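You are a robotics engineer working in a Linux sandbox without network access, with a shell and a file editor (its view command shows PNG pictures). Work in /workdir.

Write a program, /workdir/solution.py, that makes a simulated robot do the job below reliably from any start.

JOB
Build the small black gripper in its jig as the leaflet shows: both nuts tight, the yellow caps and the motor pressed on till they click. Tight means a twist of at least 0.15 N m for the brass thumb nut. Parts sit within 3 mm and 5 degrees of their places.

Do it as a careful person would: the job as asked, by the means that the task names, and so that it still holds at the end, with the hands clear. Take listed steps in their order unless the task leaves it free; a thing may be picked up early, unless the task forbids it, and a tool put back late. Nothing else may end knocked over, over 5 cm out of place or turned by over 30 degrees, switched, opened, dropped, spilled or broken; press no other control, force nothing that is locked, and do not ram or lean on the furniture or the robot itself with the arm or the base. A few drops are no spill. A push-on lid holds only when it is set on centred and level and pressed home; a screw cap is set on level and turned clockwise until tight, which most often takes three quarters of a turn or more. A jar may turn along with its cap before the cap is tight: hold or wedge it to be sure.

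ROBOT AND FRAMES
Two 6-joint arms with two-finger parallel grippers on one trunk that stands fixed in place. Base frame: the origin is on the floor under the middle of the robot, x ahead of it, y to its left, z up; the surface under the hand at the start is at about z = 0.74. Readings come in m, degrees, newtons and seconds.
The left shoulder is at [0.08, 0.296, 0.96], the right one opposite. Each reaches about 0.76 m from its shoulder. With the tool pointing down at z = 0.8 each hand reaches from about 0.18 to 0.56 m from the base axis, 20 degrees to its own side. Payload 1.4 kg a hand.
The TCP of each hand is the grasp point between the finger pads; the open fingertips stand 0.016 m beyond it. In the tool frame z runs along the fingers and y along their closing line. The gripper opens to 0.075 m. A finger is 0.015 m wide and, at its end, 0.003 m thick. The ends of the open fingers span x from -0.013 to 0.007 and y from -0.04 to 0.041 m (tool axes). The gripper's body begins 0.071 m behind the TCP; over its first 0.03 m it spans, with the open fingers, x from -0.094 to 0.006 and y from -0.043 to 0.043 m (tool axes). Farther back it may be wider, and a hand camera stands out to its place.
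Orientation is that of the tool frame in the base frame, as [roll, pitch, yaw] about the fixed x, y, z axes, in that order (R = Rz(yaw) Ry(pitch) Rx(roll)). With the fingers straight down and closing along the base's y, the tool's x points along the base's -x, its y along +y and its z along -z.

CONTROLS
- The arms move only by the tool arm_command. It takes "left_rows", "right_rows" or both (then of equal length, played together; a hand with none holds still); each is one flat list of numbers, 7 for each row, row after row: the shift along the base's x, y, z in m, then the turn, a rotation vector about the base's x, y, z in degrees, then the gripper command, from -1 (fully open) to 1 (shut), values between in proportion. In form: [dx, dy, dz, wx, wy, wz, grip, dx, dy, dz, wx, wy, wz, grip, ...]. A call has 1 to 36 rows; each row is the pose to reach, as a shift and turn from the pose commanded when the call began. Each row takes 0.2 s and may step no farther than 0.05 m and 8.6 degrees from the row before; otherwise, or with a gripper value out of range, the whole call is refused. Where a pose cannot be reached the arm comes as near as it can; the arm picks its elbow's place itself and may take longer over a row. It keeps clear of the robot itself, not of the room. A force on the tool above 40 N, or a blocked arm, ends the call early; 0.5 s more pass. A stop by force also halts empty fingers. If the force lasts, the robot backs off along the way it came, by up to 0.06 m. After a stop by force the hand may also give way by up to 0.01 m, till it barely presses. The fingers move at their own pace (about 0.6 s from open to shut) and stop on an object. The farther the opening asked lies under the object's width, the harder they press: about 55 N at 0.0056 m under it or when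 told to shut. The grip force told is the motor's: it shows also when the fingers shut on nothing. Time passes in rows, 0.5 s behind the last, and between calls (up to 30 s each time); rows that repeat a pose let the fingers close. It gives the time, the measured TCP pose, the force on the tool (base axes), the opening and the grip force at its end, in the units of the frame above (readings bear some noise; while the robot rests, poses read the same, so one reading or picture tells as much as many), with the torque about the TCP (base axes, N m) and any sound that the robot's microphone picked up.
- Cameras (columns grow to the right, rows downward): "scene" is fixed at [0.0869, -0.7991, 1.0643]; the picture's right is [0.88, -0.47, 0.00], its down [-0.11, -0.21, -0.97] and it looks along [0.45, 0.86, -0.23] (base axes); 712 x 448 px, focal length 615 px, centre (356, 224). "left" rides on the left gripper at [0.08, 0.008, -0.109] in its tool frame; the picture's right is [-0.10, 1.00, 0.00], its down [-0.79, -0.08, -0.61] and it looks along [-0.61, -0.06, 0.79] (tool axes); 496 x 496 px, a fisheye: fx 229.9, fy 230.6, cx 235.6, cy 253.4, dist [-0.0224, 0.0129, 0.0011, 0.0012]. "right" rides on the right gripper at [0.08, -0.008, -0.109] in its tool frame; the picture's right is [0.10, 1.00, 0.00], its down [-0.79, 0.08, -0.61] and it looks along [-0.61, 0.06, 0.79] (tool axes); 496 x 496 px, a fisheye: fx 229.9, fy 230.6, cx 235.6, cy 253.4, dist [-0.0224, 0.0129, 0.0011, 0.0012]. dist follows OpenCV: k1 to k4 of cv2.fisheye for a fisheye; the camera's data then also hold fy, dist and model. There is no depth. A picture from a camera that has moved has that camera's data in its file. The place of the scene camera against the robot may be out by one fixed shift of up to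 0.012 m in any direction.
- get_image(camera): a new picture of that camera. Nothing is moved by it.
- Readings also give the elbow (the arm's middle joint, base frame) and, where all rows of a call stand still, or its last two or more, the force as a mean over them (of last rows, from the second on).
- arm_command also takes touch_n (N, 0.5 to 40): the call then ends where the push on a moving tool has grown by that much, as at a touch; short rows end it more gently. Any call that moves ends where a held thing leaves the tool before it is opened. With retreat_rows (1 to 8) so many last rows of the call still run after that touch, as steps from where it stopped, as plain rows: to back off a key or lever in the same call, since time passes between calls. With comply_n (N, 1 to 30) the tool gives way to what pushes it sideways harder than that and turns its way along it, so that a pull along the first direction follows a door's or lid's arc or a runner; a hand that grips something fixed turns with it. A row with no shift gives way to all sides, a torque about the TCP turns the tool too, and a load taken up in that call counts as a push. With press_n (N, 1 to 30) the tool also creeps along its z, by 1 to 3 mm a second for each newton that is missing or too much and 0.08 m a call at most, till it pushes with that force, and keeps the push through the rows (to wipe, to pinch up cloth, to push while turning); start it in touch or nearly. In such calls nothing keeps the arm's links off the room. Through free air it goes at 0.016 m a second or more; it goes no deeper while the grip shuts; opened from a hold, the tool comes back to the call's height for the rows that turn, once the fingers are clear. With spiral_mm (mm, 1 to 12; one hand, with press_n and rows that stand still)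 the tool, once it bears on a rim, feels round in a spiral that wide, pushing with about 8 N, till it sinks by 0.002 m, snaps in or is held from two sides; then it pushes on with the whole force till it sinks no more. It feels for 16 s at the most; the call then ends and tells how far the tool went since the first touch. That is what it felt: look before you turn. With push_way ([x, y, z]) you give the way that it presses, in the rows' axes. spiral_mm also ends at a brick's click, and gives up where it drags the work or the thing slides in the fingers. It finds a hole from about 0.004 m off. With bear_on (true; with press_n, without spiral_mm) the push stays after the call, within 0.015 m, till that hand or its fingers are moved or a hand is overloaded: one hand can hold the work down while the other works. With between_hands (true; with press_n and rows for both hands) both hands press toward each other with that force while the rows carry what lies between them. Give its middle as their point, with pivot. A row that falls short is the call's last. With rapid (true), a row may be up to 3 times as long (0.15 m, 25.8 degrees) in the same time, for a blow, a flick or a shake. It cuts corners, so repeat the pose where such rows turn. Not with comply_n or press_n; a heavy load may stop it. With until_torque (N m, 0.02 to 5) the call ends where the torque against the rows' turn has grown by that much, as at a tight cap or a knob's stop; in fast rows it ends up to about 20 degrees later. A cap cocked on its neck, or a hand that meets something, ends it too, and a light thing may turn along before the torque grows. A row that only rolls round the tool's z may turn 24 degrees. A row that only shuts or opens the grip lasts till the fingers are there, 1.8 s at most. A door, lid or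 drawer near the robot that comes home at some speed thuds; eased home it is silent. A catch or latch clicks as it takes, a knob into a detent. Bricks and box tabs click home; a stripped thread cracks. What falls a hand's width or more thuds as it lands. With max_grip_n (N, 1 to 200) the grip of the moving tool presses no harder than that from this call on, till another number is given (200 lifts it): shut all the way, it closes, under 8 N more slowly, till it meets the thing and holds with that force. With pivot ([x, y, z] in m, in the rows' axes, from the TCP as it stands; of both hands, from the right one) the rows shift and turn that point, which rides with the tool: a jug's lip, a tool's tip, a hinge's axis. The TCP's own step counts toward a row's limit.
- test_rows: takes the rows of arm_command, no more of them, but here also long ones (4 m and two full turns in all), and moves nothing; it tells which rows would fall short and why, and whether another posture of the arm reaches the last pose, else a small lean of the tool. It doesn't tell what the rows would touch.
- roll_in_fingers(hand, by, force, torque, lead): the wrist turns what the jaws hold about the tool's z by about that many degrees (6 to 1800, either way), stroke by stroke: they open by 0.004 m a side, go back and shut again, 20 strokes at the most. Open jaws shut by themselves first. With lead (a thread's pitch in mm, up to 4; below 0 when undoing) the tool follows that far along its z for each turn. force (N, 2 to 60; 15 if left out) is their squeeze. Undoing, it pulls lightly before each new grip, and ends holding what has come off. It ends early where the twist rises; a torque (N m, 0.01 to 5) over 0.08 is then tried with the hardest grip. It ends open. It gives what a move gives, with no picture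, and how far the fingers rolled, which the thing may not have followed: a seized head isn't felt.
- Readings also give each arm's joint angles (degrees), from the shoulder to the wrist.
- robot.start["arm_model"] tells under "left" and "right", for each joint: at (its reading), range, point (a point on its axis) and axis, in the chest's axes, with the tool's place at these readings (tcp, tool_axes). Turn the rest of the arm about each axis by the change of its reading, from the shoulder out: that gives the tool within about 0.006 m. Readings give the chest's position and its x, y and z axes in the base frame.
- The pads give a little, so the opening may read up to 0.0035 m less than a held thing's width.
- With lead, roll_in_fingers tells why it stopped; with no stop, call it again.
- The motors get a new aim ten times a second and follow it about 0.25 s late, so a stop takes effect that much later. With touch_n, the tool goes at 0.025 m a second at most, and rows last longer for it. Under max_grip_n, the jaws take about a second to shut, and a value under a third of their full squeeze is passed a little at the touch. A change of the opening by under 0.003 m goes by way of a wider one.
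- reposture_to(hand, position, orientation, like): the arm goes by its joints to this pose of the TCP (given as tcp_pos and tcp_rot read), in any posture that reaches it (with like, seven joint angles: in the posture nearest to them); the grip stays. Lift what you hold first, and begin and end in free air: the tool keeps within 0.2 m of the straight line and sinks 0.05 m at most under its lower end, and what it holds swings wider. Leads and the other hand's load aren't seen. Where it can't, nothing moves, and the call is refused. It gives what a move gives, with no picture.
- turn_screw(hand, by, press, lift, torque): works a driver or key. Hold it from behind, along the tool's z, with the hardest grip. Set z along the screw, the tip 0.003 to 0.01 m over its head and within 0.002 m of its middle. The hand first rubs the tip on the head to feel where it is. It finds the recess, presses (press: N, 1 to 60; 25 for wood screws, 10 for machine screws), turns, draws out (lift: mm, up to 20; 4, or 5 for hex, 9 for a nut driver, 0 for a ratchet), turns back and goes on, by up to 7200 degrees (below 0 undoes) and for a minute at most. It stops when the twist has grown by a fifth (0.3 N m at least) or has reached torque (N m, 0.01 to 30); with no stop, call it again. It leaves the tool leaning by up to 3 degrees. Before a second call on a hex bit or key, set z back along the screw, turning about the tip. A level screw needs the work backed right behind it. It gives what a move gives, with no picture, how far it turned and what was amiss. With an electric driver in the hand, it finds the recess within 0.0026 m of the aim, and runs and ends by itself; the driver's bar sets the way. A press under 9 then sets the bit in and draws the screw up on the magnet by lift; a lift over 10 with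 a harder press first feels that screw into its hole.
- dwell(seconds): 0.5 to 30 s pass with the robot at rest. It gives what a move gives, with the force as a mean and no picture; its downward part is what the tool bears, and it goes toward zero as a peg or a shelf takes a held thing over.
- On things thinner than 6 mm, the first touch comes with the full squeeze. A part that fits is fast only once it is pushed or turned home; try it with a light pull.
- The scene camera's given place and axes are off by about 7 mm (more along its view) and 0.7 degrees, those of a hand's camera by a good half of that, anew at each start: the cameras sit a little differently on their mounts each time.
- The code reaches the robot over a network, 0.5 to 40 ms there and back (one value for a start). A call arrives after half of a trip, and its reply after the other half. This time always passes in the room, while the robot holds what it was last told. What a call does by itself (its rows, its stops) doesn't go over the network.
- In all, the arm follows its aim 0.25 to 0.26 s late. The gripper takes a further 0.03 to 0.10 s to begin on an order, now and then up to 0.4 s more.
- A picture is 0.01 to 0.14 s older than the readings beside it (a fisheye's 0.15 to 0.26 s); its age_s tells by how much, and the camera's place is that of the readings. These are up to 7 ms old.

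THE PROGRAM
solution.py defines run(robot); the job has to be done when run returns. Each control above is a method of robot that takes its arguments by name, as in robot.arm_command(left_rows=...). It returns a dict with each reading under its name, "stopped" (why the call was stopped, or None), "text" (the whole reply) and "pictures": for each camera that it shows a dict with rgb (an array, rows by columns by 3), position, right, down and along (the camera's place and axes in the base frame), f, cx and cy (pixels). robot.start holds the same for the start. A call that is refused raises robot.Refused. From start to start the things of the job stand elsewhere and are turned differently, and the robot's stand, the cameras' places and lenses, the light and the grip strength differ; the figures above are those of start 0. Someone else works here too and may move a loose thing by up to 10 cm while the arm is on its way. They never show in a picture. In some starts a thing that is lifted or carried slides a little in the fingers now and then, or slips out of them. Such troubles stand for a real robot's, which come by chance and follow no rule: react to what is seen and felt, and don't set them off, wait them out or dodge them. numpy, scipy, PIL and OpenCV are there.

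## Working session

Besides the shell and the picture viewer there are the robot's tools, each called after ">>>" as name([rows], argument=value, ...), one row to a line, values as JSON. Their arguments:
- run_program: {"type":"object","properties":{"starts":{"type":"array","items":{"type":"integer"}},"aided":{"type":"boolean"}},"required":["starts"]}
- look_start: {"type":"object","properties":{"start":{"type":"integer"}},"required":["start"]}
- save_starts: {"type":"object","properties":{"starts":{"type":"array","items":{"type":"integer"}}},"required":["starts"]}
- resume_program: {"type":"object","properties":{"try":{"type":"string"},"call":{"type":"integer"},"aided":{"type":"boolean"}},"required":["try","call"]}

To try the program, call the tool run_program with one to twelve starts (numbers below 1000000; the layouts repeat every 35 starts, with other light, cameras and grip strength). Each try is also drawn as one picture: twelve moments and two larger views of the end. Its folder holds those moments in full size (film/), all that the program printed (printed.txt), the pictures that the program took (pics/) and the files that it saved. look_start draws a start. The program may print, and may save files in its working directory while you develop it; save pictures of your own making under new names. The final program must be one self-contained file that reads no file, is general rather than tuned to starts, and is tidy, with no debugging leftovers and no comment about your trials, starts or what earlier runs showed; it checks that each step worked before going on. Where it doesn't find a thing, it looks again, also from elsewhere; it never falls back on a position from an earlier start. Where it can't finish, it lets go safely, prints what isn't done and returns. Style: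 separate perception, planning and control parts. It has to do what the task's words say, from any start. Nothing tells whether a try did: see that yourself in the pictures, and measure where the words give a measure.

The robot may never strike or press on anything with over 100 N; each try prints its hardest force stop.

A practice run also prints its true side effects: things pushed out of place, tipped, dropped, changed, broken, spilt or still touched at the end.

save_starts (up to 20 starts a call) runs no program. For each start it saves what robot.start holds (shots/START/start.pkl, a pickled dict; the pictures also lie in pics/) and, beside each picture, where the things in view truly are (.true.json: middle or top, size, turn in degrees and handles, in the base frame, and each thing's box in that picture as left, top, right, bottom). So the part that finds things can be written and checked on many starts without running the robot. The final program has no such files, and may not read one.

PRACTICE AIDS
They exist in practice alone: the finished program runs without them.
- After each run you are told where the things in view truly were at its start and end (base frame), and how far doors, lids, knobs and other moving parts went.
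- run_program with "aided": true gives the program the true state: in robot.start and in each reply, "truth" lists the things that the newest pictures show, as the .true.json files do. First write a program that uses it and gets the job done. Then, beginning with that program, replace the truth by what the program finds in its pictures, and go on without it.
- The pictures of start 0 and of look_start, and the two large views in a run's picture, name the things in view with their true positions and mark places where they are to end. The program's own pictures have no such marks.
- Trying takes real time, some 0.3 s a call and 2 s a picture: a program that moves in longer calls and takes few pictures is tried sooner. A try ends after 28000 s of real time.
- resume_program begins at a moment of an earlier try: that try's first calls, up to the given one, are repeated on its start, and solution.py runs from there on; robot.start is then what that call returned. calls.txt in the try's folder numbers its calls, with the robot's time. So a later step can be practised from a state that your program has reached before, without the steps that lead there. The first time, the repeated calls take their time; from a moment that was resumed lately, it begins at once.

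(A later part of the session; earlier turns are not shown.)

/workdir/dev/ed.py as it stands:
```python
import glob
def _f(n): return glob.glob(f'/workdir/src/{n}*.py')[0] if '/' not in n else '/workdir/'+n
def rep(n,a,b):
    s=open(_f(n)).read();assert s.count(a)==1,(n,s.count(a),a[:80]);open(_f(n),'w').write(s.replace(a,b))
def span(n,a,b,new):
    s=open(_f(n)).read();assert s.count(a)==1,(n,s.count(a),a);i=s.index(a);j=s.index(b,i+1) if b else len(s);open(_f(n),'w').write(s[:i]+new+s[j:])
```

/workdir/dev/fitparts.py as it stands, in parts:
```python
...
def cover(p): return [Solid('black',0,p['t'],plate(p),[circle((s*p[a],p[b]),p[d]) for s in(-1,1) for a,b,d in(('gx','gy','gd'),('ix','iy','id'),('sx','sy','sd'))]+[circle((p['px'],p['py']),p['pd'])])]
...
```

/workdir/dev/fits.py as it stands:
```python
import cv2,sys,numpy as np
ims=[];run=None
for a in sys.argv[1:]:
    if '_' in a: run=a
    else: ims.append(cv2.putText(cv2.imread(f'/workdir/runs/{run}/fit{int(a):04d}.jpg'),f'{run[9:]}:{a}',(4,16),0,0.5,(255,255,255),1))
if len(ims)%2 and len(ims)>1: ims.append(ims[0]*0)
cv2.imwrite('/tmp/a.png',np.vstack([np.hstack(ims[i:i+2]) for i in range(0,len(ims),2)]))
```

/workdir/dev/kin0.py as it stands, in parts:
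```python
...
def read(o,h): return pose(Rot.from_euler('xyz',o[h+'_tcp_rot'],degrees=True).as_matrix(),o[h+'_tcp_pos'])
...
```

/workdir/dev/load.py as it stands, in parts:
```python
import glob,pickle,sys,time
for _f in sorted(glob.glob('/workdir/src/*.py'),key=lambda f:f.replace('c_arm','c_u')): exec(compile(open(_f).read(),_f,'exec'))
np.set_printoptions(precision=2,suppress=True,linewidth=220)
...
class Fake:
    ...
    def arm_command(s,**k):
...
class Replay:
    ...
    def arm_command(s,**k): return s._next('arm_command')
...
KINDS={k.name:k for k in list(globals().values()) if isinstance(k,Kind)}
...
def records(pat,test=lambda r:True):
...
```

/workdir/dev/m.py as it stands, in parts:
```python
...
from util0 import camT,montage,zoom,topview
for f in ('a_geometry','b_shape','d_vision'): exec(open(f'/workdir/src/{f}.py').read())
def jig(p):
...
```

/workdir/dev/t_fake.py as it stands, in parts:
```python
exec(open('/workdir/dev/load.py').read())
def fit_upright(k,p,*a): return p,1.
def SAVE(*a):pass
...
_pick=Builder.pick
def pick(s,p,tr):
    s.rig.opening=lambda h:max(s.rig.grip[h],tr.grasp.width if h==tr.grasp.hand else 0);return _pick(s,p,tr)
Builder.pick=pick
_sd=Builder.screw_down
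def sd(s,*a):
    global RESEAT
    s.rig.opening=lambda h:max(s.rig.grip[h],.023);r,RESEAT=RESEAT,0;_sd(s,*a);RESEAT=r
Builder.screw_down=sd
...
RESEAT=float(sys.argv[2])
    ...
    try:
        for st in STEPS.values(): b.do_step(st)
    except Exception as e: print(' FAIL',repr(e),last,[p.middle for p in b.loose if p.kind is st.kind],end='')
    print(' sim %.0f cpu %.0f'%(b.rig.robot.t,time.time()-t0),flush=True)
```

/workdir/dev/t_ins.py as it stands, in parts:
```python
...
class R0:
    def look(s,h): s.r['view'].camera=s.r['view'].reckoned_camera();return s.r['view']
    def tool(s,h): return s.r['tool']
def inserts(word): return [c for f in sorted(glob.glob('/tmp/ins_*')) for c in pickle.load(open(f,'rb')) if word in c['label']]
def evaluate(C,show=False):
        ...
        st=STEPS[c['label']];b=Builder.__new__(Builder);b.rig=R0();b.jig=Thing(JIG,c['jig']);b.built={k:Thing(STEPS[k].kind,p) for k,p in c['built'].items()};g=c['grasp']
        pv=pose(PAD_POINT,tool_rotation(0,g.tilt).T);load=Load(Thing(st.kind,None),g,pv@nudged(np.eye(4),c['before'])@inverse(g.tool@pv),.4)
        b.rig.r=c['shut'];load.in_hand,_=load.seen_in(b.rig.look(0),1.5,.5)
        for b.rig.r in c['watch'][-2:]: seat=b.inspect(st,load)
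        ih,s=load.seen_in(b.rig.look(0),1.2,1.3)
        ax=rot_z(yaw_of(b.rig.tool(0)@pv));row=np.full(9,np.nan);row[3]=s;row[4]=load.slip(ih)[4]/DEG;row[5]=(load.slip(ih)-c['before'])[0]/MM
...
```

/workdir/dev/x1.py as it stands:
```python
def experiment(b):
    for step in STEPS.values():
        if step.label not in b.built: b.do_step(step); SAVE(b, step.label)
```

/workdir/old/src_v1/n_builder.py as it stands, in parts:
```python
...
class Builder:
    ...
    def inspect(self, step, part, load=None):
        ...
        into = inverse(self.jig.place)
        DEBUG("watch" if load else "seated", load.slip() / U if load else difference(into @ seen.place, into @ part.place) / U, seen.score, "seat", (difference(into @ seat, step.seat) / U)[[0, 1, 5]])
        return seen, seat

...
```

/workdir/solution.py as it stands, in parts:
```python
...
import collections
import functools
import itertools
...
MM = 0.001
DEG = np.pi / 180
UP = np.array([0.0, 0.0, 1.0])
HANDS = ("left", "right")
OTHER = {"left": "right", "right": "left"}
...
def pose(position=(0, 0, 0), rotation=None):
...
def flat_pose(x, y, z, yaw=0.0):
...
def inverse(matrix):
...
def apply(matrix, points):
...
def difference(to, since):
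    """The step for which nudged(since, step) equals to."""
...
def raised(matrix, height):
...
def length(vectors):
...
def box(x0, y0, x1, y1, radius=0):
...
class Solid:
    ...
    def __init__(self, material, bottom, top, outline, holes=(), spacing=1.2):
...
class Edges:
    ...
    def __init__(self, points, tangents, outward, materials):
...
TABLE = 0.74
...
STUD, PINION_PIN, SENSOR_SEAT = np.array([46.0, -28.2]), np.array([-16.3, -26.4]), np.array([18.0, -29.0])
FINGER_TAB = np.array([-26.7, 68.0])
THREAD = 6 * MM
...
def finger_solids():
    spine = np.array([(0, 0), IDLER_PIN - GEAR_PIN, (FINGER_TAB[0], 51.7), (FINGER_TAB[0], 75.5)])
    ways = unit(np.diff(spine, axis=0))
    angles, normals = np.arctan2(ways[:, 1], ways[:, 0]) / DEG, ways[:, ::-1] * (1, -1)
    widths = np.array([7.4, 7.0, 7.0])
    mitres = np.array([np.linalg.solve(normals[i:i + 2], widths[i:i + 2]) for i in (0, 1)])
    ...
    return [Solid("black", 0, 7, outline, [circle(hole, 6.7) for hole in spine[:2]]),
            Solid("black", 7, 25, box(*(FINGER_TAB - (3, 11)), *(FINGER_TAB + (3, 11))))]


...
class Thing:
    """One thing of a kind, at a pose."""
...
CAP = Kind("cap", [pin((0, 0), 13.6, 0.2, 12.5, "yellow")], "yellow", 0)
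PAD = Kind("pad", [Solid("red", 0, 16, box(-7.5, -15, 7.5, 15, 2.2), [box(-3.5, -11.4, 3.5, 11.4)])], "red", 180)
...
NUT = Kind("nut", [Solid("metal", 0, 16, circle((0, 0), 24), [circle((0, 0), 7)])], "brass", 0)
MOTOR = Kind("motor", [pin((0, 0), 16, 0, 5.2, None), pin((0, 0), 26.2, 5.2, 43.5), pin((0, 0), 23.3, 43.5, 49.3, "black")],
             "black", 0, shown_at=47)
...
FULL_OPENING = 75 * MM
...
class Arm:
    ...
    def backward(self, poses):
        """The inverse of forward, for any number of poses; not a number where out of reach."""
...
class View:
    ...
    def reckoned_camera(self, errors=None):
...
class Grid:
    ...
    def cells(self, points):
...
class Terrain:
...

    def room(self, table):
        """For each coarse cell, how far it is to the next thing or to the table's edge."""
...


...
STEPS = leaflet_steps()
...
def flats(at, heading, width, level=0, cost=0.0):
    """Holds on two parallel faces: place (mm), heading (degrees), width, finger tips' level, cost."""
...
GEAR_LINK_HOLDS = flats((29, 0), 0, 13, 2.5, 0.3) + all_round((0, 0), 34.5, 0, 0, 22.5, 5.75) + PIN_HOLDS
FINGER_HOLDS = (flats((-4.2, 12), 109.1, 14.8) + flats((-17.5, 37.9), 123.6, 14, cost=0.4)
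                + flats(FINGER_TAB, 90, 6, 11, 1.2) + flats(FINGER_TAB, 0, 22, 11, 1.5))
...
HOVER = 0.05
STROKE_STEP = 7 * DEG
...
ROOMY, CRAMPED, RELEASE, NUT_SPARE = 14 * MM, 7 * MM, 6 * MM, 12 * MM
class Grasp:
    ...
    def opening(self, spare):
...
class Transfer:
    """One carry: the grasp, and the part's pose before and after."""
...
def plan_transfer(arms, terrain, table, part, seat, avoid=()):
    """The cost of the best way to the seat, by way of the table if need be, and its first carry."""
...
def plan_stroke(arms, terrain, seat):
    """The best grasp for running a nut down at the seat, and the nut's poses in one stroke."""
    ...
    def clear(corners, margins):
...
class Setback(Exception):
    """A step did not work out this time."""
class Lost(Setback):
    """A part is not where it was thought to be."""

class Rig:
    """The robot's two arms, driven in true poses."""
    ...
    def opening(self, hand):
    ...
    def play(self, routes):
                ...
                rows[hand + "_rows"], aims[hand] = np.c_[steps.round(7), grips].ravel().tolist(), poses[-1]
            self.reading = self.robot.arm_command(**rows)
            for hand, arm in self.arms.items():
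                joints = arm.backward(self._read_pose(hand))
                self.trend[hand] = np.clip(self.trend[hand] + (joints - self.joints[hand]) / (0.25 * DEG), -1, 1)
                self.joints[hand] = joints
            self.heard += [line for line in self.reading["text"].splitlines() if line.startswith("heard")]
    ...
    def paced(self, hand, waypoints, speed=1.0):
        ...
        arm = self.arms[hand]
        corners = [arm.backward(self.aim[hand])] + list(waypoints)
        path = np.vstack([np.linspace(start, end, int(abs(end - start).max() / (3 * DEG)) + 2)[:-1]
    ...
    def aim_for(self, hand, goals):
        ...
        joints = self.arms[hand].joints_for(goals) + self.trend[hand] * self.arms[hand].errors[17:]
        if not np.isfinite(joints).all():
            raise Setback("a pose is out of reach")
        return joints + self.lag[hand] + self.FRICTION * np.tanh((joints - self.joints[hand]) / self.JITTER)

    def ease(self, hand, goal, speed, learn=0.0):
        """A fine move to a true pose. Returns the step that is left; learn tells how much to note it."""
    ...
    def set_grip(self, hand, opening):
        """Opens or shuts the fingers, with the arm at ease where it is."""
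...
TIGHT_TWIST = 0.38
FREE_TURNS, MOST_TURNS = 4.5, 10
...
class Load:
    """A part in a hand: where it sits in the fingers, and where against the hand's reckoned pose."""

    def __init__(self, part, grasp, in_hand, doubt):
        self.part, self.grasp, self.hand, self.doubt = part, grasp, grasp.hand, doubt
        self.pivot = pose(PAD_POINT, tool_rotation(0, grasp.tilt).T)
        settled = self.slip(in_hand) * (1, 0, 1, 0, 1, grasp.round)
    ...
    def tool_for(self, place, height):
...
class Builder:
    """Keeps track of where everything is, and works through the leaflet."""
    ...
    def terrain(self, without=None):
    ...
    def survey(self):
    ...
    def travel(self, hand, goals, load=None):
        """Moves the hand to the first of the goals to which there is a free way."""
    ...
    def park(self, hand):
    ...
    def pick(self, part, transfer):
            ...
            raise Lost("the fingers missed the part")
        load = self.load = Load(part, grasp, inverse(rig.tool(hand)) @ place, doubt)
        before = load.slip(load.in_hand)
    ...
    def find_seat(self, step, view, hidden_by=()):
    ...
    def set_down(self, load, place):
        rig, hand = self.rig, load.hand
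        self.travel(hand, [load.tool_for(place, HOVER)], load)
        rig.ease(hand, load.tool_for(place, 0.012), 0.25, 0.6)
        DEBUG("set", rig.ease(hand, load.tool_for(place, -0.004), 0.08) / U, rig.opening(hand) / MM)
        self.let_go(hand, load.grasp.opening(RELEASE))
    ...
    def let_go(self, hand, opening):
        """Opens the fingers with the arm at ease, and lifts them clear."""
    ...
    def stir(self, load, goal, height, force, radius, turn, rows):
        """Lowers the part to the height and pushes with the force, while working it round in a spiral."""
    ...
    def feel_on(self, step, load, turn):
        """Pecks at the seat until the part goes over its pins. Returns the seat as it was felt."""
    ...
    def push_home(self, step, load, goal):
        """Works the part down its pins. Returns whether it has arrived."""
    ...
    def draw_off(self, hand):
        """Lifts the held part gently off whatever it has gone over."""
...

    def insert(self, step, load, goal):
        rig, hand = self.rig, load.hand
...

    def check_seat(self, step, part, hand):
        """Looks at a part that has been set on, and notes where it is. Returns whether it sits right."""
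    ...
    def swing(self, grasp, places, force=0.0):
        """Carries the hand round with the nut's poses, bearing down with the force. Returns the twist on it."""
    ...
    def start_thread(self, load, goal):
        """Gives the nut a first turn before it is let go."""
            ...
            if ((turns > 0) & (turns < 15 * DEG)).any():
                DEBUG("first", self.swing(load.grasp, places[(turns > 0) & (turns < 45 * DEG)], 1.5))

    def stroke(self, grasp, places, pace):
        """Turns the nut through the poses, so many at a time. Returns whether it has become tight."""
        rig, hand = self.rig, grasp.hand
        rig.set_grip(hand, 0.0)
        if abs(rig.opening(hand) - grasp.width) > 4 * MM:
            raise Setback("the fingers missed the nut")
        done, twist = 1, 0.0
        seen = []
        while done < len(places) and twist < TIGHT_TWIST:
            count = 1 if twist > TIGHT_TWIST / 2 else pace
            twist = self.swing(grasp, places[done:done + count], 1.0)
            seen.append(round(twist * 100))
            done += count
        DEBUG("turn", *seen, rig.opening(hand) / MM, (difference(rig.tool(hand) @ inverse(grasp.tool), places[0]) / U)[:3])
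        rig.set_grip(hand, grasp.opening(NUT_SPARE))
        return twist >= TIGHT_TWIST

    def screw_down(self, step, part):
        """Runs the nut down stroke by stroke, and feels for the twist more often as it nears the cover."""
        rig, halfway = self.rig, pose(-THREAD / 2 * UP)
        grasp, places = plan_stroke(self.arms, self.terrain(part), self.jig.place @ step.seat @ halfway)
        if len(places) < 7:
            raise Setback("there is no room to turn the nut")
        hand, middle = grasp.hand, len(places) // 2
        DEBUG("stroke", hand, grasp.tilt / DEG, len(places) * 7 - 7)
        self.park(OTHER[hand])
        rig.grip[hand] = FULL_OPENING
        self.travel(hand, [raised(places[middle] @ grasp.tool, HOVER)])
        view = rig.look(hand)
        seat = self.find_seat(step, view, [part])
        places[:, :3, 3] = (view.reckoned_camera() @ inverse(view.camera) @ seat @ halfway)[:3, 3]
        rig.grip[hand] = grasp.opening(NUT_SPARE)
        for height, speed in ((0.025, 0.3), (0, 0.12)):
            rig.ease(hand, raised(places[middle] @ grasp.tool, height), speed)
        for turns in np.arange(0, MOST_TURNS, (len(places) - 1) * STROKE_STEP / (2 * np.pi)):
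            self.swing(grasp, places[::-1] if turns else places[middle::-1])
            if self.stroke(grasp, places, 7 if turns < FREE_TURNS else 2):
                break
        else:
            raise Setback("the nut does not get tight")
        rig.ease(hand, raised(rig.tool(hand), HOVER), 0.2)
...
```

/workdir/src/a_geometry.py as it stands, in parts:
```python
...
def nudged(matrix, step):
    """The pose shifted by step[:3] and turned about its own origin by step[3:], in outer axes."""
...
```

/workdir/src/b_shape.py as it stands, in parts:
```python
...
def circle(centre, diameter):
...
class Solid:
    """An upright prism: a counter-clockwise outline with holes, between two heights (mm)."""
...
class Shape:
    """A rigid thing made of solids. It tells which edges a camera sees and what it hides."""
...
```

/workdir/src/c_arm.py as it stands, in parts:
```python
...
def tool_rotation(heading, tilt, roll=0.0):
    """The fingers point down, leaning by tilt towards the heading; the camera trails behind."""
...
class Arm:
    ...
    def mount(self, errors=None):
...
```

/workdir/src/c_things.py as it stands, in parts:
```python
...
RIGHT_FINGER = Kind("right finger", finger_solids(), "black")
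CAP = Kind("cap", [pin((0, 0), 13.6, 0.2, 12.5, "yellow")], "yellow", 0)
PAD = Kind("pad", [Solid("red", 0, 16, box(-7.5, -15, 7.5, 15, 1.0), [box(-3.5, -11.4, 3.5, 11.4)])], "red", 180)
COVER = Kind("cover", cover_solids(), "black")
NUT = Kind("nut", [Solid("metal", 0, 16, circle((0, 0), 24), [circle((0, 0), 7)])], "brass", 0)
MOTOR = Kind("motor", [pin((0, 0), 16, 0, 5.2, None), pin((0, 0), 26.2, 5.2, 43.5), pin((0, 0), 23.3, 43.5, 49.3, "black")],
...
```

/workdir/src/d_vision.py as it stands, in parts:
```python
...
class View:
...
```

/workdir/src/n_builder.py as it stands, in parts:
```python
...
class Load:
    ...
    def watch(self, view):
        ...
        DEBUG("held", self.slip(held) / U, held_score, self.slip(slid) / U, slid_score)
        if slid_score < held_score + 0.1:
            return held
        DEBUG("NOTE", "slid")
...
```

```bash
cd /workdir && python - <<'E'
exec(open('dev/ed.py').read())
rep('c_things','np.array([-26.7, 68.0])','np.array([-27.9, 67.0])')
rep('c_things','(FINGER_TAB[0], 51.7), (FINGER_TAB[0], 75.5)','(FINGER_TAB[0], 52), (FINGER_TAB[0], 75.5)')
rep('c_things','np.array([7.4, 7.0, 7.0])','np.array([7.5, 7.0, 6.9])')
rep('c_things','box(*(FINGER_TAB - (3, 11)), *(FINGER_TAB + (3, 11)))','box(*(FINGER_TAB - (2.7, 11)), *(FINGER_TAB + (2.7, 11)))')
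rep('i_grasps','flats((-17.5, 37.9), 123.6, 14, cost=0.4)','flats((-18.1, 38), 125, 14, cost=0.4)')
N='n_builder'
rep(N,'''    def __init__(self, part, grasp, in_hand, doubt):
        self.part, self.grasp, self.hand, self.doubt = part, grasp, grasp.hand, doubt
''','''    def __init__(self, transfer, in_hand, doubt):
        part, grasp = transfer.part, transfer.grasp
        self.part, self.grasp, self.hand, self.doubt = part, grasp, grasp.hand, doubt
        self.refuge = part.place if part.on_table else transfer.goal
''')
rep(N,'Load(part, grasp, inverse(','Load(transfer, inverse(')
rep('dev/t_ins.py','Load(Thing(st.kind,None),g,','Load(Transfer(Thing(st.kind,np.eye(4)),g,0,0,0,0),')
rep('dev/t_ins.py','1.5,.5)','1.5,.4,.5)');rep('dev/t_ins.py','1.2,1.3)','1.2,.4,1.3)')
span(N,'    def insert(','    def check_seat','''    def insert(self, step, load, drawn):
        """Sets the held part on at its drawn seat and lets it go."""
        rig, hand = self.rig, load.hand
        self.travel(hand, load.tool_for(drawn, HOVER), load)
        rig.ease(hand, load.tool_for(drawn, step.depth + 0.018), 0.2, 0.6)
        rig.heard.clear()
        felt = self.feel_on(step, load, inverse(self.jig.place @ step.seat) @ drawn)
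        if not self.push_home(step, load, felt):
            raise Setback("the part does not go down")
        if step.kind is NUT:
            self.start_thread(load, felt)
        elif step.kind is PAD:
            self.stir(load, drawn, MM, 0.0, MM, 0, 8)  # takes the finger to the middle of its play
        self.let_go(hand, load.grasp.opening(RELEASE))
        load.part.place = drawn

''')
rep(N,'''                DEBUG("first", self.swing(load.grasp, places[(turns > 0) & (turns < 45 * DEG)], 1.5))
''','''                self.swing(load.grasp, places[(turns > 0) & (turns < 45 * DEG)], 1.5)
''')
span(N,'    def stroke(',None,'''    def stroke(self, grasp, places, pace):
        """Turns the nut through the poses, so many at a time. Returns whether it has become tight."""
        rig, hand = self.rig, grasp.hand
        done, twist = 1, 0.0
        seen = []  # dev
        rig.set_grip(hand, 0.0)
        try:
            if abs(rig.opening(hand) - grasp.width) > 4 * MM:
                raise Setback("the fingers missed the nut")
            while done < len(places) and twist < TIGHT_TWIST:
                count = 1 if twist > TIGHT_TWIST / 2 else pace
                twist = self.swing(grasp, places[done:done + count], 1.0)
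                seen.append(round(twist * 100))  # dev
                done += count
            DEBUG("turn", *seen, rig.opening(hand) / MM, (difference(rig.tool(hand) @ inverse(grasp.tool), places[0]) / U)[:3])
        finally:
            rig.set_grip(hand, grasp.opening(NUT_SPARE))
        return twist >= TIGHT_TWIST

    def reach_nut(self, step, part):
        """Brings the open fingers round a nut on its stud. Returns the grasp, and the nut's poses in a stroke."""
        rig, halfway = self.rig, pose(-THREAD / 2 * UP)
        grasp, places = plan_stroke(self.arms, self.terrain(part), self.jig.place @ step.seat @ halfway)
        if len(places) < 7:
            raise GivenUp("there is no room to turn the nut")
        hand, middle = grasp.hand, len(places) // 2
        DEBUG("stroke", hand, grasp.tilt / DEG, len(places) * 7 - 7)
        self.park(OTHER[hand])
        rig.grip[hand] = FULL_OPENING
        self.travel(hand, raised(places[middle] @ grasp.tool, HOVER))
        view = rig.look(hand)
        seat = self.find_seat(step, view, [part])
        places[:, :3, 3] = (view.reckoned_camera() @ inverse(view.camera) @ seat @ halfway)[:3, 3]
        rig.grip[hand] = grasp.opening(NUT_SPARE)
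        for height, speed in ((0.025, 0.3), (0, 0.12)):
            rig.ease(hand, raised(places[middle] @ grasp.tool, height), speed)
        self.swing(grasp, places[middle::-1])
        return grasp, places

    def screw_down(self, step, part):
        """Runs the nut down stroke by stroke, feeling for the twist more often as it nears the cover.

        Returns whether the nut is tight and down.
        """
        turns = 0.0
        for _ in range(3):
            try:
                grasp, places = self.reach_nut(step, part)
                while turns < MOST_TURNS and not self.stroke(grasp, places, 7 if turns < FREE_TURNS else 2):
                    turns += (len(places) - 1) * STROKE_STEP / (2 * np.pi)
                    self.swing(grasp, places[::-1])
            except Setback as setback:
                self.note(step, setback)
                continue
            finally:
                self.lift_hands()
            if turns >= MOST_TURNS:
                break
            DEBUG("NOTE", "tight %.1f" % turns)
            part.place = raised(self.jig.place @ step.seat, -THREAD)
            if self.check_seat(step, part, grasp.hand) or turns > FREE_TURNS:
                return True
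        if 1 < turns < MOST_TURNS:
            raise GivenUp("the nut does not run down")
        return False

    def lift_hands(self):
        for hand in HANDS:
            if self.rig.tool(hand)[2, 3] < TABLE + 0.09:
                self.draw_off(hand)

    def recover(self):
        """Clears up after a setback: lifts the hands, and puts down what is held."""
        self.lift_hands()
        if self.load:
            self.set_down(self.load, self.load.refuge)

    def lose(self, part):
        """Notes that a part has to be looked for; one that fell is sought under the hand."""
        if self.load:
            part.place, self.load = flat_pose(*self.rig.tool(self.load.hand)[:2, 3], TABLE), None
        if part in self.loose:
            self.loose.remove(part)
            self.lost.append(part)

    def choose_transfer(self, step, failed, surveys):
        """The next carry for the step. Parts that are lost or out of reach are looked for first."""
        while self.lost:
            self.search_near(self.lost.pop())
        while True:
            parts = [part for part in self.loose if part.kind is step.kind]
            transfers = [plan_transfer(self.arms, self.terrain(part), self.table, part, self.jig.place @ step.seat, failed)
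                         for part in [part for part in parts if not part.on_table] or parts]
            if any(transfer.cost < np.inf for transfer in transfers):
                return min(transfers, key=lambda transfer: transfer.cost)
            if not surveys:
                raise GivenUp(f"there is no {step.kind.name} " + ("within reach" if parts else "to be seen"))
            self.search_table(surveys.pop())

    def carry(self, step, transfer):
        """Makes the transfer. Returns whether the part has gone on at its seat."""
        DEBUG("==", step.label, transfer.grasp.hand, transfer.grasp.width / MM, transfer.grasp.tilt / DEG, transfer.final, transfer.cost)
        load = self.pick(transfer)
        if transfer.final:
            self.insert(step, load, transfer.goal)
        else:
            self.set_down(load, transfer.goal)
        return transfer.final

    def finish(self, step, transfer, last_chance):
        """Checks a part that has gone on, and tightens it if it is a nut. Returns whether it may stay."""
        part = transfer.part
        if step.kind in (CAP, MOTOR):
            return True
        right = self.check_seat(step, part, transfer.grasp.hand)
        if step.kind is NUT and self.screw_down(step, part):
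            return True
        if not right and part.score < 0.4:
            raise Lost("the part has not stayed in its seat")
        return step.kind is not NUT and (right or last_chance)

    @staticmethod
    def note(step, setback):
        print(f"{step.label}: {setback}")
        DEBUG("setback", setback)

    def do_step(self, step):
        """Brings a part to the step's seat, and tries again after setbacks."""
        failed, surveys, seatings, transfer, upset = [], [0, 2, 1], 0, None, False
        for _ in range(MOST_ATTEMPTS):
            try:
                if upset:
                    self.recover()
                upset, transfer = False, self.choose_transfer(step, failed, surveys)
                if self.carry(step, transfer):
                    seatings += 1
                    if self.finish(step, transfer, seatings > MOST_RESEATS):
                        break
                    DEBUG("NOTE", "reseat")
            except Setback as setback:
                self.note(step, setback)
                upset = True
                if isinstance(setback, Lost):
                    self.lose(transfer.part)
                    SAVE(self, "lost", step.label)
                elif not isinstance(setback, Moved):
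                    failed.append(transfer and transfer.grasp)
        else:
            raise GivenUp("too many attempts have failed")
        self.loose.remove(transfer.part)
        self.built[step.label] = Thing(step.kind, raised(self.jig.place @ step.seat, -THREAD if step.kind is NUT else 0))

    def withdraw(self):
        """Puts down what is held, if need be right where it is, and takes both hands clear."""
        with contextlib.suppress(Setback):
            self.recover()
        with contextlib.suppress(Setback):
            if self.load:
                place = self.rig.tool(self.load.hand) @ self.load.reckoned
                self.lower(self.load, raised(place, self.terrain(self.load.part).level_under(self.load.part.kind, place) - place[2, 3]))
        for hand in HANDS:
            with contextlib.suppress(Setback):
                self.park(hand)


def run(robot):
    cv2.setNumThreads(1)
    builder = Builder(robot)
    try:
        builder.survey()
        for step in STEPS.values():
            builder.do_step(step)
        print("The gripper is built.")
    except (GivenUp, Setback) as reason:
        print(f"Stopped, because {reason}. Not done:", ", ".join(label for label in STEPS if label not in builder.built))
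    if builder.table is not None:
        builder.withdraw()
''')
rep(N,'''        rig, hand = self.rig, load.hand
        self.travel(hand, load.tool_for(place, HOVER), load)
        rig.ease(hand, load.tool_for(place, 0.012), 0.25, 0.6)
''','''        self.travel(load.hand, load.tool_for(place, HOVER), load)
        self.lower(load, place)

    def lower(self, load, place):
        rig, hand = self.rig, load.hand
        rig.ease(hand, load.tool_for(place, 0.012), 0.25, 0.6)
''')
rep('h_terrain','''    def room(''','''    def level_under(self, kind, place):
        """The height at which a part would come to rest if it were lowered from the place."""
        return TABLE + self.heights[self.GRID.cells(apply(place, kind.shape.sole))].max() * MM

    def room(''')
rep('a_geometry','import functools','import contextlib\nimport functools')
rep('m_rig','''            self.reading = self.robot.arm_command(**rows)
''','''            try:
                self.reading = self.robot.arm_command(**rows)
            except self.robot.Refused as refusal:
                raise Setback("the robot refused a move") from refusal
''')
rep('m_rig','''        if not np.isfinite(joints).all():
            raise Setback("a pose is out of reach")
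        return joints + self.lag''','''        return within_reach(joints) + self.lag''')
rep('m_rig','corners = [arm.backward(self.aim[hand])] + list(waypoints)','corners = within_reach([arm.backward(self.aim[hand]), *waypoints])')
rep('m_rig','''class Rig:''','''def within_reach(joints):
    if not np.isfinite(joints).all():
        raise Setback("a pose is out of reach")
    return joints


class Rig:''')
rep('dev/x1.py','SAVE(b, step.label)\n','SAVE(b, step.label)\n    b.withdraw(); DEBUG("NOTE", "DONE")\n')
rep('dev/t_fake.py','def fit_upright(k,p,*a): return p,1.','def fit_upright(k,p,*a,**o): return p,1.')
rep('dev/t_fake.py','def pick(s,p,tr):','def pick(s,tr):');rep('dev/t_fake.py','_pick(s,p,tr)','_pick(s,tr)')
rep('dev/t_fake.py','_sd(s,*a);RESEAT=r','ok=_sd(s,*a);RESEAT=r;return ok')
rep('dev/t_fake.py','b.do_step(st)\n','b.do_step(st)\n        b.withdraw()\n')
E
cat > dev/build.py <<'E'
import glob,sys,re
s=''.join(open(f).read() for f in sorted(glob.glob('/workdir/src/*.py'),key=lambda f:f.replace('c_arm','c_u')))
for extra in sys.argv[1:]: s+=open(f'/workdir/dev/{extra}.py').read()
if not sys.argv[1:]: s=''.join(l for l in s.splitlines(True) if not re.match(r'\s*(DEBUG|SAVE)\(',l) and not l.rstrip().endswith('# dev'))
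compile(s,'s','exec');open('/workdir/solution.py','w').write(s.rstrip()+'\n')
E
python dev/build.py; (python dev/t_fake.py 0 0.15 026_start80 026_start83 026_start76 024_start51 > /tmp/o1 2>&1 &
cat > /tmp/t1.py <<'E'
__name__='x';exec(open('/workdir/dev/t_ins.py').read())
import warnings;warnings.simplefilter('ignore')
G=[]
def DEBUG(*a,**k):
    if a and a[0]=='held': G.append(np.r_[a[4]-a[2],a[3][[0,2]],a[1][[0,2]]])
_w=Load.watch
for w in ('pad','finger','left gear cap','pinion','nut','motor','sensor','gear link','body'):
    C=inserts(w)[-20:];print(w,end=' ');G.clear();Load.watch=_w;evaluate(C);A=np.array(G);G.clear()
    def watch(s,v):
        if not hasattr(s,'x'): s.x=1;s.in_hand=s.pivot@pose((0,0,.006))@inverse(s.pivot)@s.in_hand
        return _w(s,v)
    Load.watch=watch
    with contextlib.redirect_stdout(None): evaluate(C)
    B=np.array(G);print('   false gain',np.sort(A[:,0])[-3:],'slid gain',np.sort(B[::2,0])[[0,1,3,10]],'err',np.sort(length(B[1::2,3:]-A[1::2,3:]))[[10,-4,-2,-1]])
E
python /tmp/t1.py; wait; cat /tmp/o1)
```

```text
pad [-0.37 -0.92  0.23  0.56  0.53  1.83  0.24  0.12  0.1 ] [1.72 1.37 0.59 0.06 0.6  1.   0.88 0.59 0.43] [1.89 1.39]
   false gain [0.06 0.07 0.07] slid gain [0.19 0.21 0.25 0.31] err [1.2  2.12 3.43 3.52]
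finger [ 0.43 -0.11 -0.72  0.5   0.84  1.08  1.19 -0.41  0.09] [1.19 0.65 0.63 0.06 1.16 1.19 0.88 1.19 0.87] [2.01 2.8 ]
   false gain [0.05 0.06 0.06] slid gain [0.14 0.15 0.16 0.23] err [1.97 2.7  4.01 4.08]
left gear cap [ 2.   -1.38 -3.96  0.62 -0.49  1.96 -0.99 -1.58 -1.13] [2.45 2.46 2.99 0.1  2.4  1.79 4.6  4.85 1.54] [12.68 18.67]
   false gain [0.16 0.17 0.21] slid gain [0.11 0.17 0.2  0.28] err [0.46 1.91 2.05 2.23]
pinion [-0.31 -0.24  0.44  0.54 -0.35 -0.72 -0.31 -0.26  0.62] [0.55 0.62 0.55 0.09 0.46 1.34 0.77 0.56 0.75] [1.42 0.95]
   false gain [0.04 0.06 0.06] slid gain [0.   0.03 0.06 0.13] err [5.42 6.16 6.62 6.65]
nut [-0.33 -0.19 -1.36  0.57  1.09  0.41 -0.45  0.13 -0.17] [2.4  0.44 1.75 0.06 2.01 1.79 0.81 0.46 0.64] [2.04 0.83]
   false gain [0.08 0.11 0.21] slid gain [0.01 0.01 0.09 0.22] err [1.31 5.77 6.13 6.39]
motor [ 0.22 -1.2  -1.44  0.66 -0.92  1.43   nan   nan   nan] [0.62 0.62 1.37 0.05 0.33 1.24  nan  nan  nan] [nan nan]
026_start80:   motor left 26.6 57.0 False 18.3; sim 1227 cpu 9
026_start83:   right pad right 30.0 52.0 False 13.7; sim 1101 cpu 6
026_start76: sim 1288 cpu 10
024_start51: sim 943 cpu 6Traceback (most recent call last):
  File "/workdir/dev/build.py", line 5, in <module>
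    compile(s,'s','exec');open('/workdir/solution.py','w').write(s.rstrip()+'\n')
    ~~~~~~~^^^^^^^^^^^^^^
  File "s", line 1870
    (difference(inverse(self.jig.place) @ seat, step.seat) / U)[[0, 1, 5]], "cam", difference(tool @ load.reckoned, tool @ in_hand)[:3] / MM)
IndentationError: unexpected indent
Traceback (most recent call last):
  File "/tmp/t1.py", line 14, in <module>
    B=np.array(G);print('   false gain',np.sort(A[:,0])[-3:],'slid gain',np.sort(B[::2,0])[[0,1,3,10]],'err',np.sort(length(B[1::2,3:]-A[1::2,3:]))[[10,-4,-2,-1]])
                                                                         ~~~~~~~~~~~~~~~~~^^^^^^^^^^^^
IndexError: index 10 is out of bounds for axis 0 with size 10
```

```bash
cd /workdir && python - <<'E'
exec(open('dev/ed.py').read())
rep('n_builder',''' "seat",
              (diff''',''' "seat", (diff''')
E
python dev/build.py; cat > /tmp/t1.py <<'E'
__name__='x';exec(open('/workdir/dev/t_ins.py').read())
import warnings;warnings.simplefilter('ignore')
np.set_printoptions(precision=1)
G=[]
def DEBUG(*a,**k):
    if a and a[0]=='held': G.append(a)
ims=[]
for w in sys.argv[1:]:
  for c in inserts(w):
    if c['run']=='024_start39': continue
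    G.clear()
    with contextlib.redirect_stdout(None): o=evaluate([c])[0]
    if max(a[4]-a[2] for a in G)>.1:
        a=max(G,key=lambda a:a[4]-a[2]);print(c['run'],c['n'],c['label'],round(c['grasp'].tilt/DEG),a[1][[0,2,4]],'%.2f'%a[2],a[3][[0,2,4]],'%.2f'%a[4],'home',o[:3],'true',o[6:])
E
python /tmp/t1.py cap nut > /tmp/o1 & python /tmp/t1.py sensor "gear link" body ; wait; cat /tmp/o1
```

```text
024_start0 354 left gear cap 17 [ 0.3  0.  -0.3] 0.41 [ 3.6 -2.8 -0.4] 0.61 home [ 4.1 -0.1 -3.5] true [ 3.4  0.3 -3. ]
024_start36 374 left gear cap 17 [ 0.7  2.5 -1.6] 0.34 [3.  0.6 8.1] 0.59 home [ 0.7 -0.2 -0.6] true [nan nan nan]
024_start36 403 right idler cap 17 [0.7 0.8 2.7] 0.36 [-0.8  1.7  5.7] 0.50 home [nan nan nan] true [-2.7 -0.   1.9]
024_start37 412 left gear cap 17 [ 0.8  1.2 -1.8] 0.54 [ 3.3 -0.9 -2.8] 0.67 home [ 3.3  0.2 -3.9] true [ 2.4 -0.1 -2.5]
024_start37 460 right gear cap 24 [ 1.2 -1.4  1.8] 0.35 [-0.5 -0.2  4.8] 0.47 home [-2.6 -0.7  0.9] true [-2.  -0.2  1.7]
024_start38 397 left gear cap 17 [0.8 1.7 0.8] 0.32 [2.1 0.6 7.6] 0.55 home [nan nan nan] true [ 1.2  0.2 -0.4]
024_start38 421 right idler cap 17 [ 0.1  0.9 -1.8] 0.49 [-0.5  1.9  7.7] 0.61 home [-1.5 -0.  -0.1] true [nan nan nan]
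024_start42 394 left idler cap 17 [-0.3 -1.5 -1.7] 0.45 [ 1.  -2.4  6.4] 0.57 home [ 1.2 -0.2 -1.7] true [ 0.6  0.4 -0.9]
024_start42 418 left gear cap 10 [ 1.1 -1.9 -0.4] 0.41 [ 4.2 -5.5 -0.1] 0.58 home [ 5.1 -0.1 -4.9] true [nan nan nan]
024_start42 467 right gear cap 24 [ 1.2 -0.  -1. ] 0.60 [ 3.3 -1.3 -2.2] 0.72 home [nan nan nan] true [ 2.3 -0.1 -1.4]
024_start47 406 left gear cap 17 [-1.5  1.6  0.6] 0.46 [ 1.7 -1.3  1. ] 0.61 home [nan nan nan] true [ 2.2  1.1 -1.9]
024_start50 645 left idler cap 30 [0.3 2.1 3. ] 0.40 [-0.1  2.1  6.3] 0.53 home [nan nan nan] true [-2.   0.3  1.1]
024_start51 442 left gear cap 24 [ 0.4  2.4 -2.2] 0.55 [ 2.4  1.1 -4. ] 0.69 home [ 2.4  1.2 -1.6] true [ 2.9  0.2 -1.9]
024_start51 467 right idler cap 30 [ 0.1  0.2 -2.4] 0.46 [ 1.4 -0.3 -4.6] 0.56 home [nan nan nan] true [ 1.6 -0.3  0. ]
024_start52 366 left idler cap 24 [0.8 0.4 3.1] 0.43 [0.2 0.5 6.2] 0.57 home [nan nan nan] true [-1.   0.9  0.6]
024_start54 590 right idler cap 24 [ 0.6  1.5 -3. ] 0.34 [ 2.7  0.1 -5.8] 0.53 home [nan nan nan] true [ 1.3 -0.5 -0.5]
024_start54 632 right gear cap 17 [ 1.   1.5 -1.3] 0.51 [ 3.6 -0.7 -2. ] 0.65 home [nan nan nan] true [ 3.8  0.3 -3.6]
026_start73 401 left idler cap 17 [1.9 1.1 1.3] 0.38 [1.2 1.7 5.9] 0.54 home [nan nan nan] true [-0.2 -0.1  0.6]
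026_start73 424 left gear cap 17 [ 0.8 -0.8 -1.2] 0.51 [ 3.  -2.7 -2. ] 0.64 home [nan nan nan] true [ 2.6 -0.3 -3.4]
026_start73 449 right idler cap 17 [0.6 0.4 3.1] 0.40 [0.3 0.4 7. ] 0.58 home [-0.8  1.2 -1. ] true [nan nan nan]
026_start74 357 left idler cap 17 [ 0.6 -1.4  0.7] 0.51 [ 2.7 -3.4  2.4] 0.62 home [nan nan nan] true [ 1.5  0.6 -0.8]
026_start74 381 left gear cap 10 [ 3.4 -0.8 -0.7] 0.43 [ 6.  -3.4 -1.1] 0.58 home [ 3.8  0.1 -3.7] true [ 3.1  0.6 -3.8]
026_start75 487 left idler cap 24 [2.  0.6 2.3] 0.41 [-0.2  1.8  4.6] 0.58 home [-2.9 -0.7  0.4] true [nan nan nan]
026_start75 511 left gear cap 17 [ 0.6 -0.5 -1.1] 0.46 [ 2.9 -2.5 -1.5] 0.57 home [ 2.8 -1.4 -2.7] true [ 1.2  0.2 -1.8]
026_start76 454 right idler cap 30 [ 0.6  0.4 -1.6] 0.59 [ 3.2 -1.  -3.2] 0.73 home [ 0.9  1.3 -1.9] true [ 1.2  0.5 -0.3]
026_start79 415 left idler cap 30 [ 1.3  0.1 -0.8] 0.54 [ 4.  -1.3 -2.7] 0.68 home [ 3.5 -0.7 -1.8] true [ 2.7 -0.8 -0.9]
026_start79 440 left gear cap 24 [0.8 0.7 3.1] 0.43 [0.  1.  7.1] 0.64 home [nan nan nan] true [-1.5 -0.8  0.3]
026_start79 466 right idler cap 24 [ 1.4  0.1 -0.3] 0.39 [0.4 0.9 6. ] 0.57 home [nan nan nan] true [-1.2  0.6  1.6]
026_start80 496 right idler cap 24 [-0.3 -0.2  4.6] 0.51 [ 1.6 -2.1 -2.5] 0.63 home [ 1.9  0.2 -2. ] true [ 2.2 -0.3 -1.4]
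026_start81 336 left gear cap 17 [-0.5 -0.7 -2.3] 0.59 [ 1.9 -2.6 -3. ] 0.72 home [ 3.  -0.6 -3.6] true [ 3.2 -0.4 -2.8]
026_start81 362 right idler cap 17 [ 0.5 -0.3  1.6] 0.37 [0.  0.1 5.7] 0.50 home [-2.5  0.2 -0. ] true [-0.2  0.1  0.8]
026_start83 444 right gear cap 24 [-1.9  1.1  3.3] 0.44 [-1.2  0.3  7.2] 0.56 home [nan nan nan] true [ 0.1 -0.2  0. ]
026_start84 325 left gear cap 17 [ 1.6  0.  -1.2] 0.44 [ 3.6 -1.7 -2.1] 0.55 home [ 3.6 -0.1 -3.7] true [ 1.7  0.3 -2.3]
026_start85 428 right gear cap 40 [ 4.7 -0.4  1.3] 0.42 [2.3 0.3 3.8] 0.56 home [-0.3 -0.2 -1. ] true [ 1.6 -0.5 -0. ]
026_start88 466 left gear cap 10 [ 0.4  0.  -1.4] 0.50 [ 2.4 -2.  -2.5] 0.63 home [ 3.2  0.  -2.6] true [ 0.9  0.6 -1.9]
026_start88 495 right idler cap 24 [0.7 1.5 2.6] 0.41 [-0.9  2.5  5.2] 0.54 home [nan nan nan] true [-2.2  0.2  1.5]
026_start74 563 left nut 10 [-1.9 -1.1  0.5] 0.33 [-1.  -8.5  2.8] 0.54 home [nan nan nan] true [-0.5 -0.2 -0.7]
026_start80 821 right nut 10 [-3.  -0.1  1.1] 0.50 [ 6.1 -8.  -6.6] 0.61 home [ 9.2 -0.3 -8.4] true [nan nan nan]
```

```bash
cd /workdir && python - <<'E'
exec(open('dev/ed.py').read())
rep('n_builder','''        if slid_score < held_score + 0.1:
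''','''        pixels = [view.project(apply(inverse(view.arm.mount()) @ place, self.part.kind.shape.middle)) for place in (slid, held)]
        if slid_score < held_score + 0.08 or length(pixels[0] - pixels[1]) < 3.5:
''')
E
python dev/fits.py 026_start76 454 026_start80 496 026_start84 325 026_start79 440 026_start80 821 026_start84 $(dev/st 026_start84 motor | grep watch | cut -d' ' -f1 | sed -n 2p)
```

```text
(no output)
```

View /tmp/a.png

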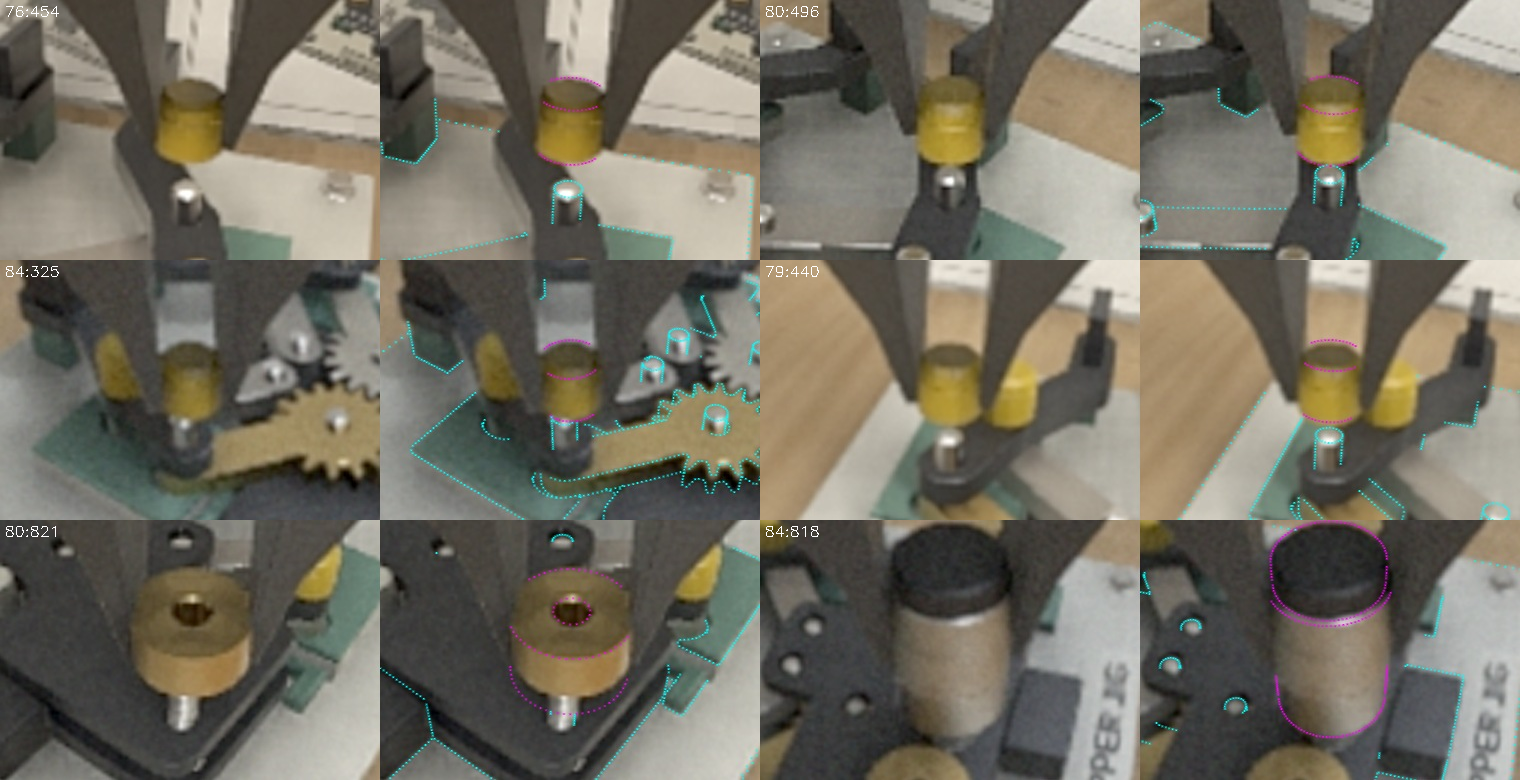

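```bash
cd /workdir && cat > dev/fitround.py <<'E'
__name__='x';exec(open('/workdir/dev/t_ins.py').read())
M={'cap':(lambda p:[pin((0,0),p[0],p[1],p[2],'yellow'),pin((0,0),p[3],p[2],p[4],'yellow')],[13.8,.2,9.5,11.8,12],[.3,.2,.7,.5,.3]),
   'nut':(lambda p:[pin((0,0),p[3],0,p[1]),Solid('metal',p[1],p[2],circle((0,0),p[0]),[circle((0,0),p[4])])],[24,5.5,16,14,7],[.3,.7,.3,2,.5]),
   'motor':(lambda p:[pin((0,0),p[0],0,p[1],'black'),pin((0,0),p[2],p[1],p[3]),pin((0,0),p[4],p[3],p[5],'black')],[16,5.2,26.2,43.5,23.3,49.3],[2,.7,.3,.5,.5,.4])}
for w in sys.argv[1:]:
    f,p,d=M[w];p=np.array(p,float);K=KINDS[w];D=[]
    for c in inserts(w)[-22:]:
        g=c['grasp'];pv=pose(PAD_POINT,tool_rotation(0,g.tilt).T);D.append((c['shut']['view'],c['shut']['tool']@pv@nudged(np.eye(4),c['before'])@inverse(g.tool@pv),.3))
    for r in list(records('026',lambda r:w in r['label'] and r['what']=='hover'))[-16:]:
        v=r['view'];q=find_parts([v],Grid.around(r['tool'][:3,3],.06),{K:1},[])
        if q: D.append((v,raised(q[0].place,TABLE-q[0].place[2,3]),.5))
    def score(sh):
        out=[]
        for v,q,dz in D:
            s=Sighting(v,sh,lambda x:inverse(v.camera)@pose(x)@q,[v.own_hand()]);x,_=align([s],[.002,.002,dz*MM*.5],None,(4,3));out.append((s.support,x[2]/MM))
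        return np.mean(out,0)
    print(w,'old',score(K.shape));best=score(Shape(f(p)))[0]
    for st in (1,1,.5,.5):
        for i in range(len(p)):
            for sg in(1,-1):
                q=p.copy();q[i]+=sg*d[i]*st;s=score(Shape(f(q)))[0]
                if s>best+3e-4: p,best=q,s;break
    print(p,score(Shape(f(p))))
E
python dev/fitround.py cap motor > /tmp/o1 & python dev/fitround.py nut; wait; cat /tmp/o1;  python - <<'E'
import json,glob
print({t['name']:t['size'] for f in glob.glob('/workdir/shots/*/pics/*.true.json') for t in json.load(open(f))['things'] if t['name'].split()[-1] in('cap','nut','motor','pinion','sensor')})
E
```

```text
nut old [ 0.5  -0.08]
[23.4  4.8 15.7 14.   6.5] [ 0.72 -0.05]
cap old [ 0.45 -0.09]
[13.35  0.   10.9  11.05 12.6 ] [ 0.48 -0.02]
motor old [ 0.52 -0.35]
[16.    6.25 26.2  42.5  22.8  48.7 ] [0.6  0.04]
{'drive pinion': [0.023, 0.023, 0.022], 'gear sensor': [0.024, 0.014, 0.008], 'pin cap': [0.014, 0.014, 0.013], 'brass thumb nut': [0.024, 0.024, 0.016]}
```

```bash
cd /workdir && cat > /tmp/t1.py <<'E'
__name__='x';exec(open('/workdir/dev/t_ins.py').read())
import warnings;warnings.simplefilter('ignore')
w=sys.argv[1];K=KINDS[w];C=[c for c in inserts(w) if c['run']>'025'][:40];G=[]
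def DEBUG(*a,**k):
    if a and a[0]=='NOTE': G.append(1)
Y='yellow'
V={'cap':[[pin((0,0),13.6,0,10.3,Y),pin((0,0),11.2,10.3,12.6,Y)],[pin((0,0),13.6,0,10.3,Y),pin((0,0),11.2,10.3,12.6)],[pin((0,0),13.8,0,8.3,Y),pin((0,0),12,8.3,12.4,Y)]],
'nut':[[pin((0,0),14,0,4.8),Solid('metal',4.8,15.8,circle((0,0),23.5),[circle((0,0),6.5)])]],
'motor':[[pin((0,0),16,0,6.1,'black'),pin((0,0),26.2,6.1,42.6),pin((0,0),22.9,42.6,48.8,'black')]]}
for S in [K.shape.solids]+V[w]:
    K.shape=Shape(S);G.clear();evaluate(C);print(w,len(G))
E
python /tmp/t1.py cap > /tmp/o1 & python /tmp/t1.py nut; python /tmp/t1.py motor; wait; cat /tmp/o1
```

```text
[-0.89 -0.28 -0.95  0.57  1.51 -0.05 -0.45  0.13 -0.18] [0.85 0.54 0.58 0.06 0.63 1.1  0.81 0.46 0.64] [2.04 0.83]
nut 1
[-0.56 -0.33 -0.79  0.78  0.37  0.15 -0.04  0.07 -0.24] [0.97 0.59 0.46 0.07 0.48 0.99 0.79 0.48 0.61] [1.9 1.1]
nut 1
[ 0.22 -1.2  -1.43  0.66 -0.92  1.43   nan   nan   nan] [0.62 0.62 1.36 0.05 0.33 1.24  nan  nan  nan] [nan nan]
motor 0
[-2.13 -0.92 -0.16  0.66  0.6  -0.13   nan   nan   nan] [1.26 0.65 1.32 0.06 0.4  1.13  nan  nan  nan] [nan nan]
motor 0
[-0.04 -0.14 -0.51  0.51  0.18  0.7  -0.52  0.13  0.59] [1.11 0.71 0.63 0.1  1.67 1.32 1.3  0.46 0.66] [5.65 1.01]
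cap 0
[ 0.06 -0.13 -0.24  0.38  1.07  1.1  -0.14  0.14  0.7 ] [0.86 0.73 0.57 0.05 1.24 1.06 0.95 0.44 0.53] [3.76 0.9 ]
cap 0
[ 0.11 -0.14 -0.34  0.54  1.51  1.22 -0.04  0.13  0.61] [0.82 0.76 0.53 0.07 1.02 1.   0.97 0.47 0.53] [3.58 0.93]
cap 0
[ 0.23 -0.22 -0.32  0.35  0.32  0.99 -0.18  0.11  0.55] [1.16 0.78 0.56 0.05 1.85 1.27 1.25 0.48 0.55] [5.61 0.96]
cap 1
```

```bash
cd /workdir && python - <<'E'
exec(open('dev/ed.py').read())
rep('c_things','[pin((0, 0), 13.6, 0.2, 12.5, "yellow")]','[pin((0, 0), 13.6, 0, 10.3, "yellow"), pin((0, 0), 11.2, 10.3, 12.6)]')
rep('c_things','[Solid("metal", 0, 16, circle((0, 0), 24), [circle((0, 0), 7)])]','[Solid("metal", bottom, top, circle((0, 0), size), [circle((0, 0), 6.5)])\n                   for bottom, top, size in ((0, 4.8, 14), (4.8, 15.8, 23.5))]')
E
python dev/t_ins.py nut; cat dev/t_det.py | head -20; python dev/build.py x1 harness; rm -rf runs/00[89]_* runs/01[01]_*/fit*
```

```text
nut       [-0.57 -0.22 -0.59  0.79  0.33  0.18 -0.31 -0.06 -0.14] [0.88 0.74 0.66 0.07 0.46 0.82 0.79 0.52 0.54] [1.63 1.23]
exec(open('/workdir/dev/load.py').read())
W={BODY:1,BRASS_LINK:1,STEEL_LINK:1,IDLER:2,SENSOR:1,PINION:1,LEFT_FINGER:1,RIGHT_FINGER:1,CAP:4,PAD:2,COVER:1,NUT:2,MOTOR:1}
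g=Grid((0.16,-0.7),(0.86,0.7),2*MM);ims=[]
for n in map(int,sys.argv[1:]):
    arms,views,jig,_=pickle.load(open(f'/tmp/sv{n}.pkl','rb'));t=time.time()
    P=find_parts(views[:12],g,{k:c+1 for k,c in W.items()},[Thing(JIG,jig)])
    print(n,'%.1fs'%(time.time()-t),' '.join(k.name[:5]+':'+','.join(('(%d)' if i>=W[k] else '%d')%(100*p.score) for i,p in enumerate([p for p in P if p.kind is k])) for k in W))
    R=[]
    for p in P:
        if p.kind in(CAP,PAD,SENSOR,COVER,LEFT_FINGER,RIGHT_FINGER,BODY) and p.score>.4: R.append(np.r_[p.middle[:2],(fit_upright(p.kind,p.place,nearest_views(views,p.middle,7),3*MM,0.01)[0][2,3]-TABLE)*1000])
    R=np.array(R);A=np.c_[np.ones(len(R)),R[:,:2]-jig[:2,3]];co=np.linalg.lstsq(A,R[:,2],rcond=None)[0];print('    z at jig %.1f slope deg %s rms %.1f'%(co[0],co[1:]*MM/DEG,R[:,2].std()))
    im=np.exp(TopView(views[:12],g).tones@[[1,1,1],[0,0,1],[1,0,0]])*[100,140,175];im=im.clip(0,255).astype('u1')
    for p in P:
        im[g.cells(apply(p.place,p.kind.shape.points))]=(255,0,255) if [q for q in P if q.kind is p.kind].index(p)<W[p.kind] else (255,255,0)
    ims.append(im[::-1,::-1])
montage(ims[:6],2)
```

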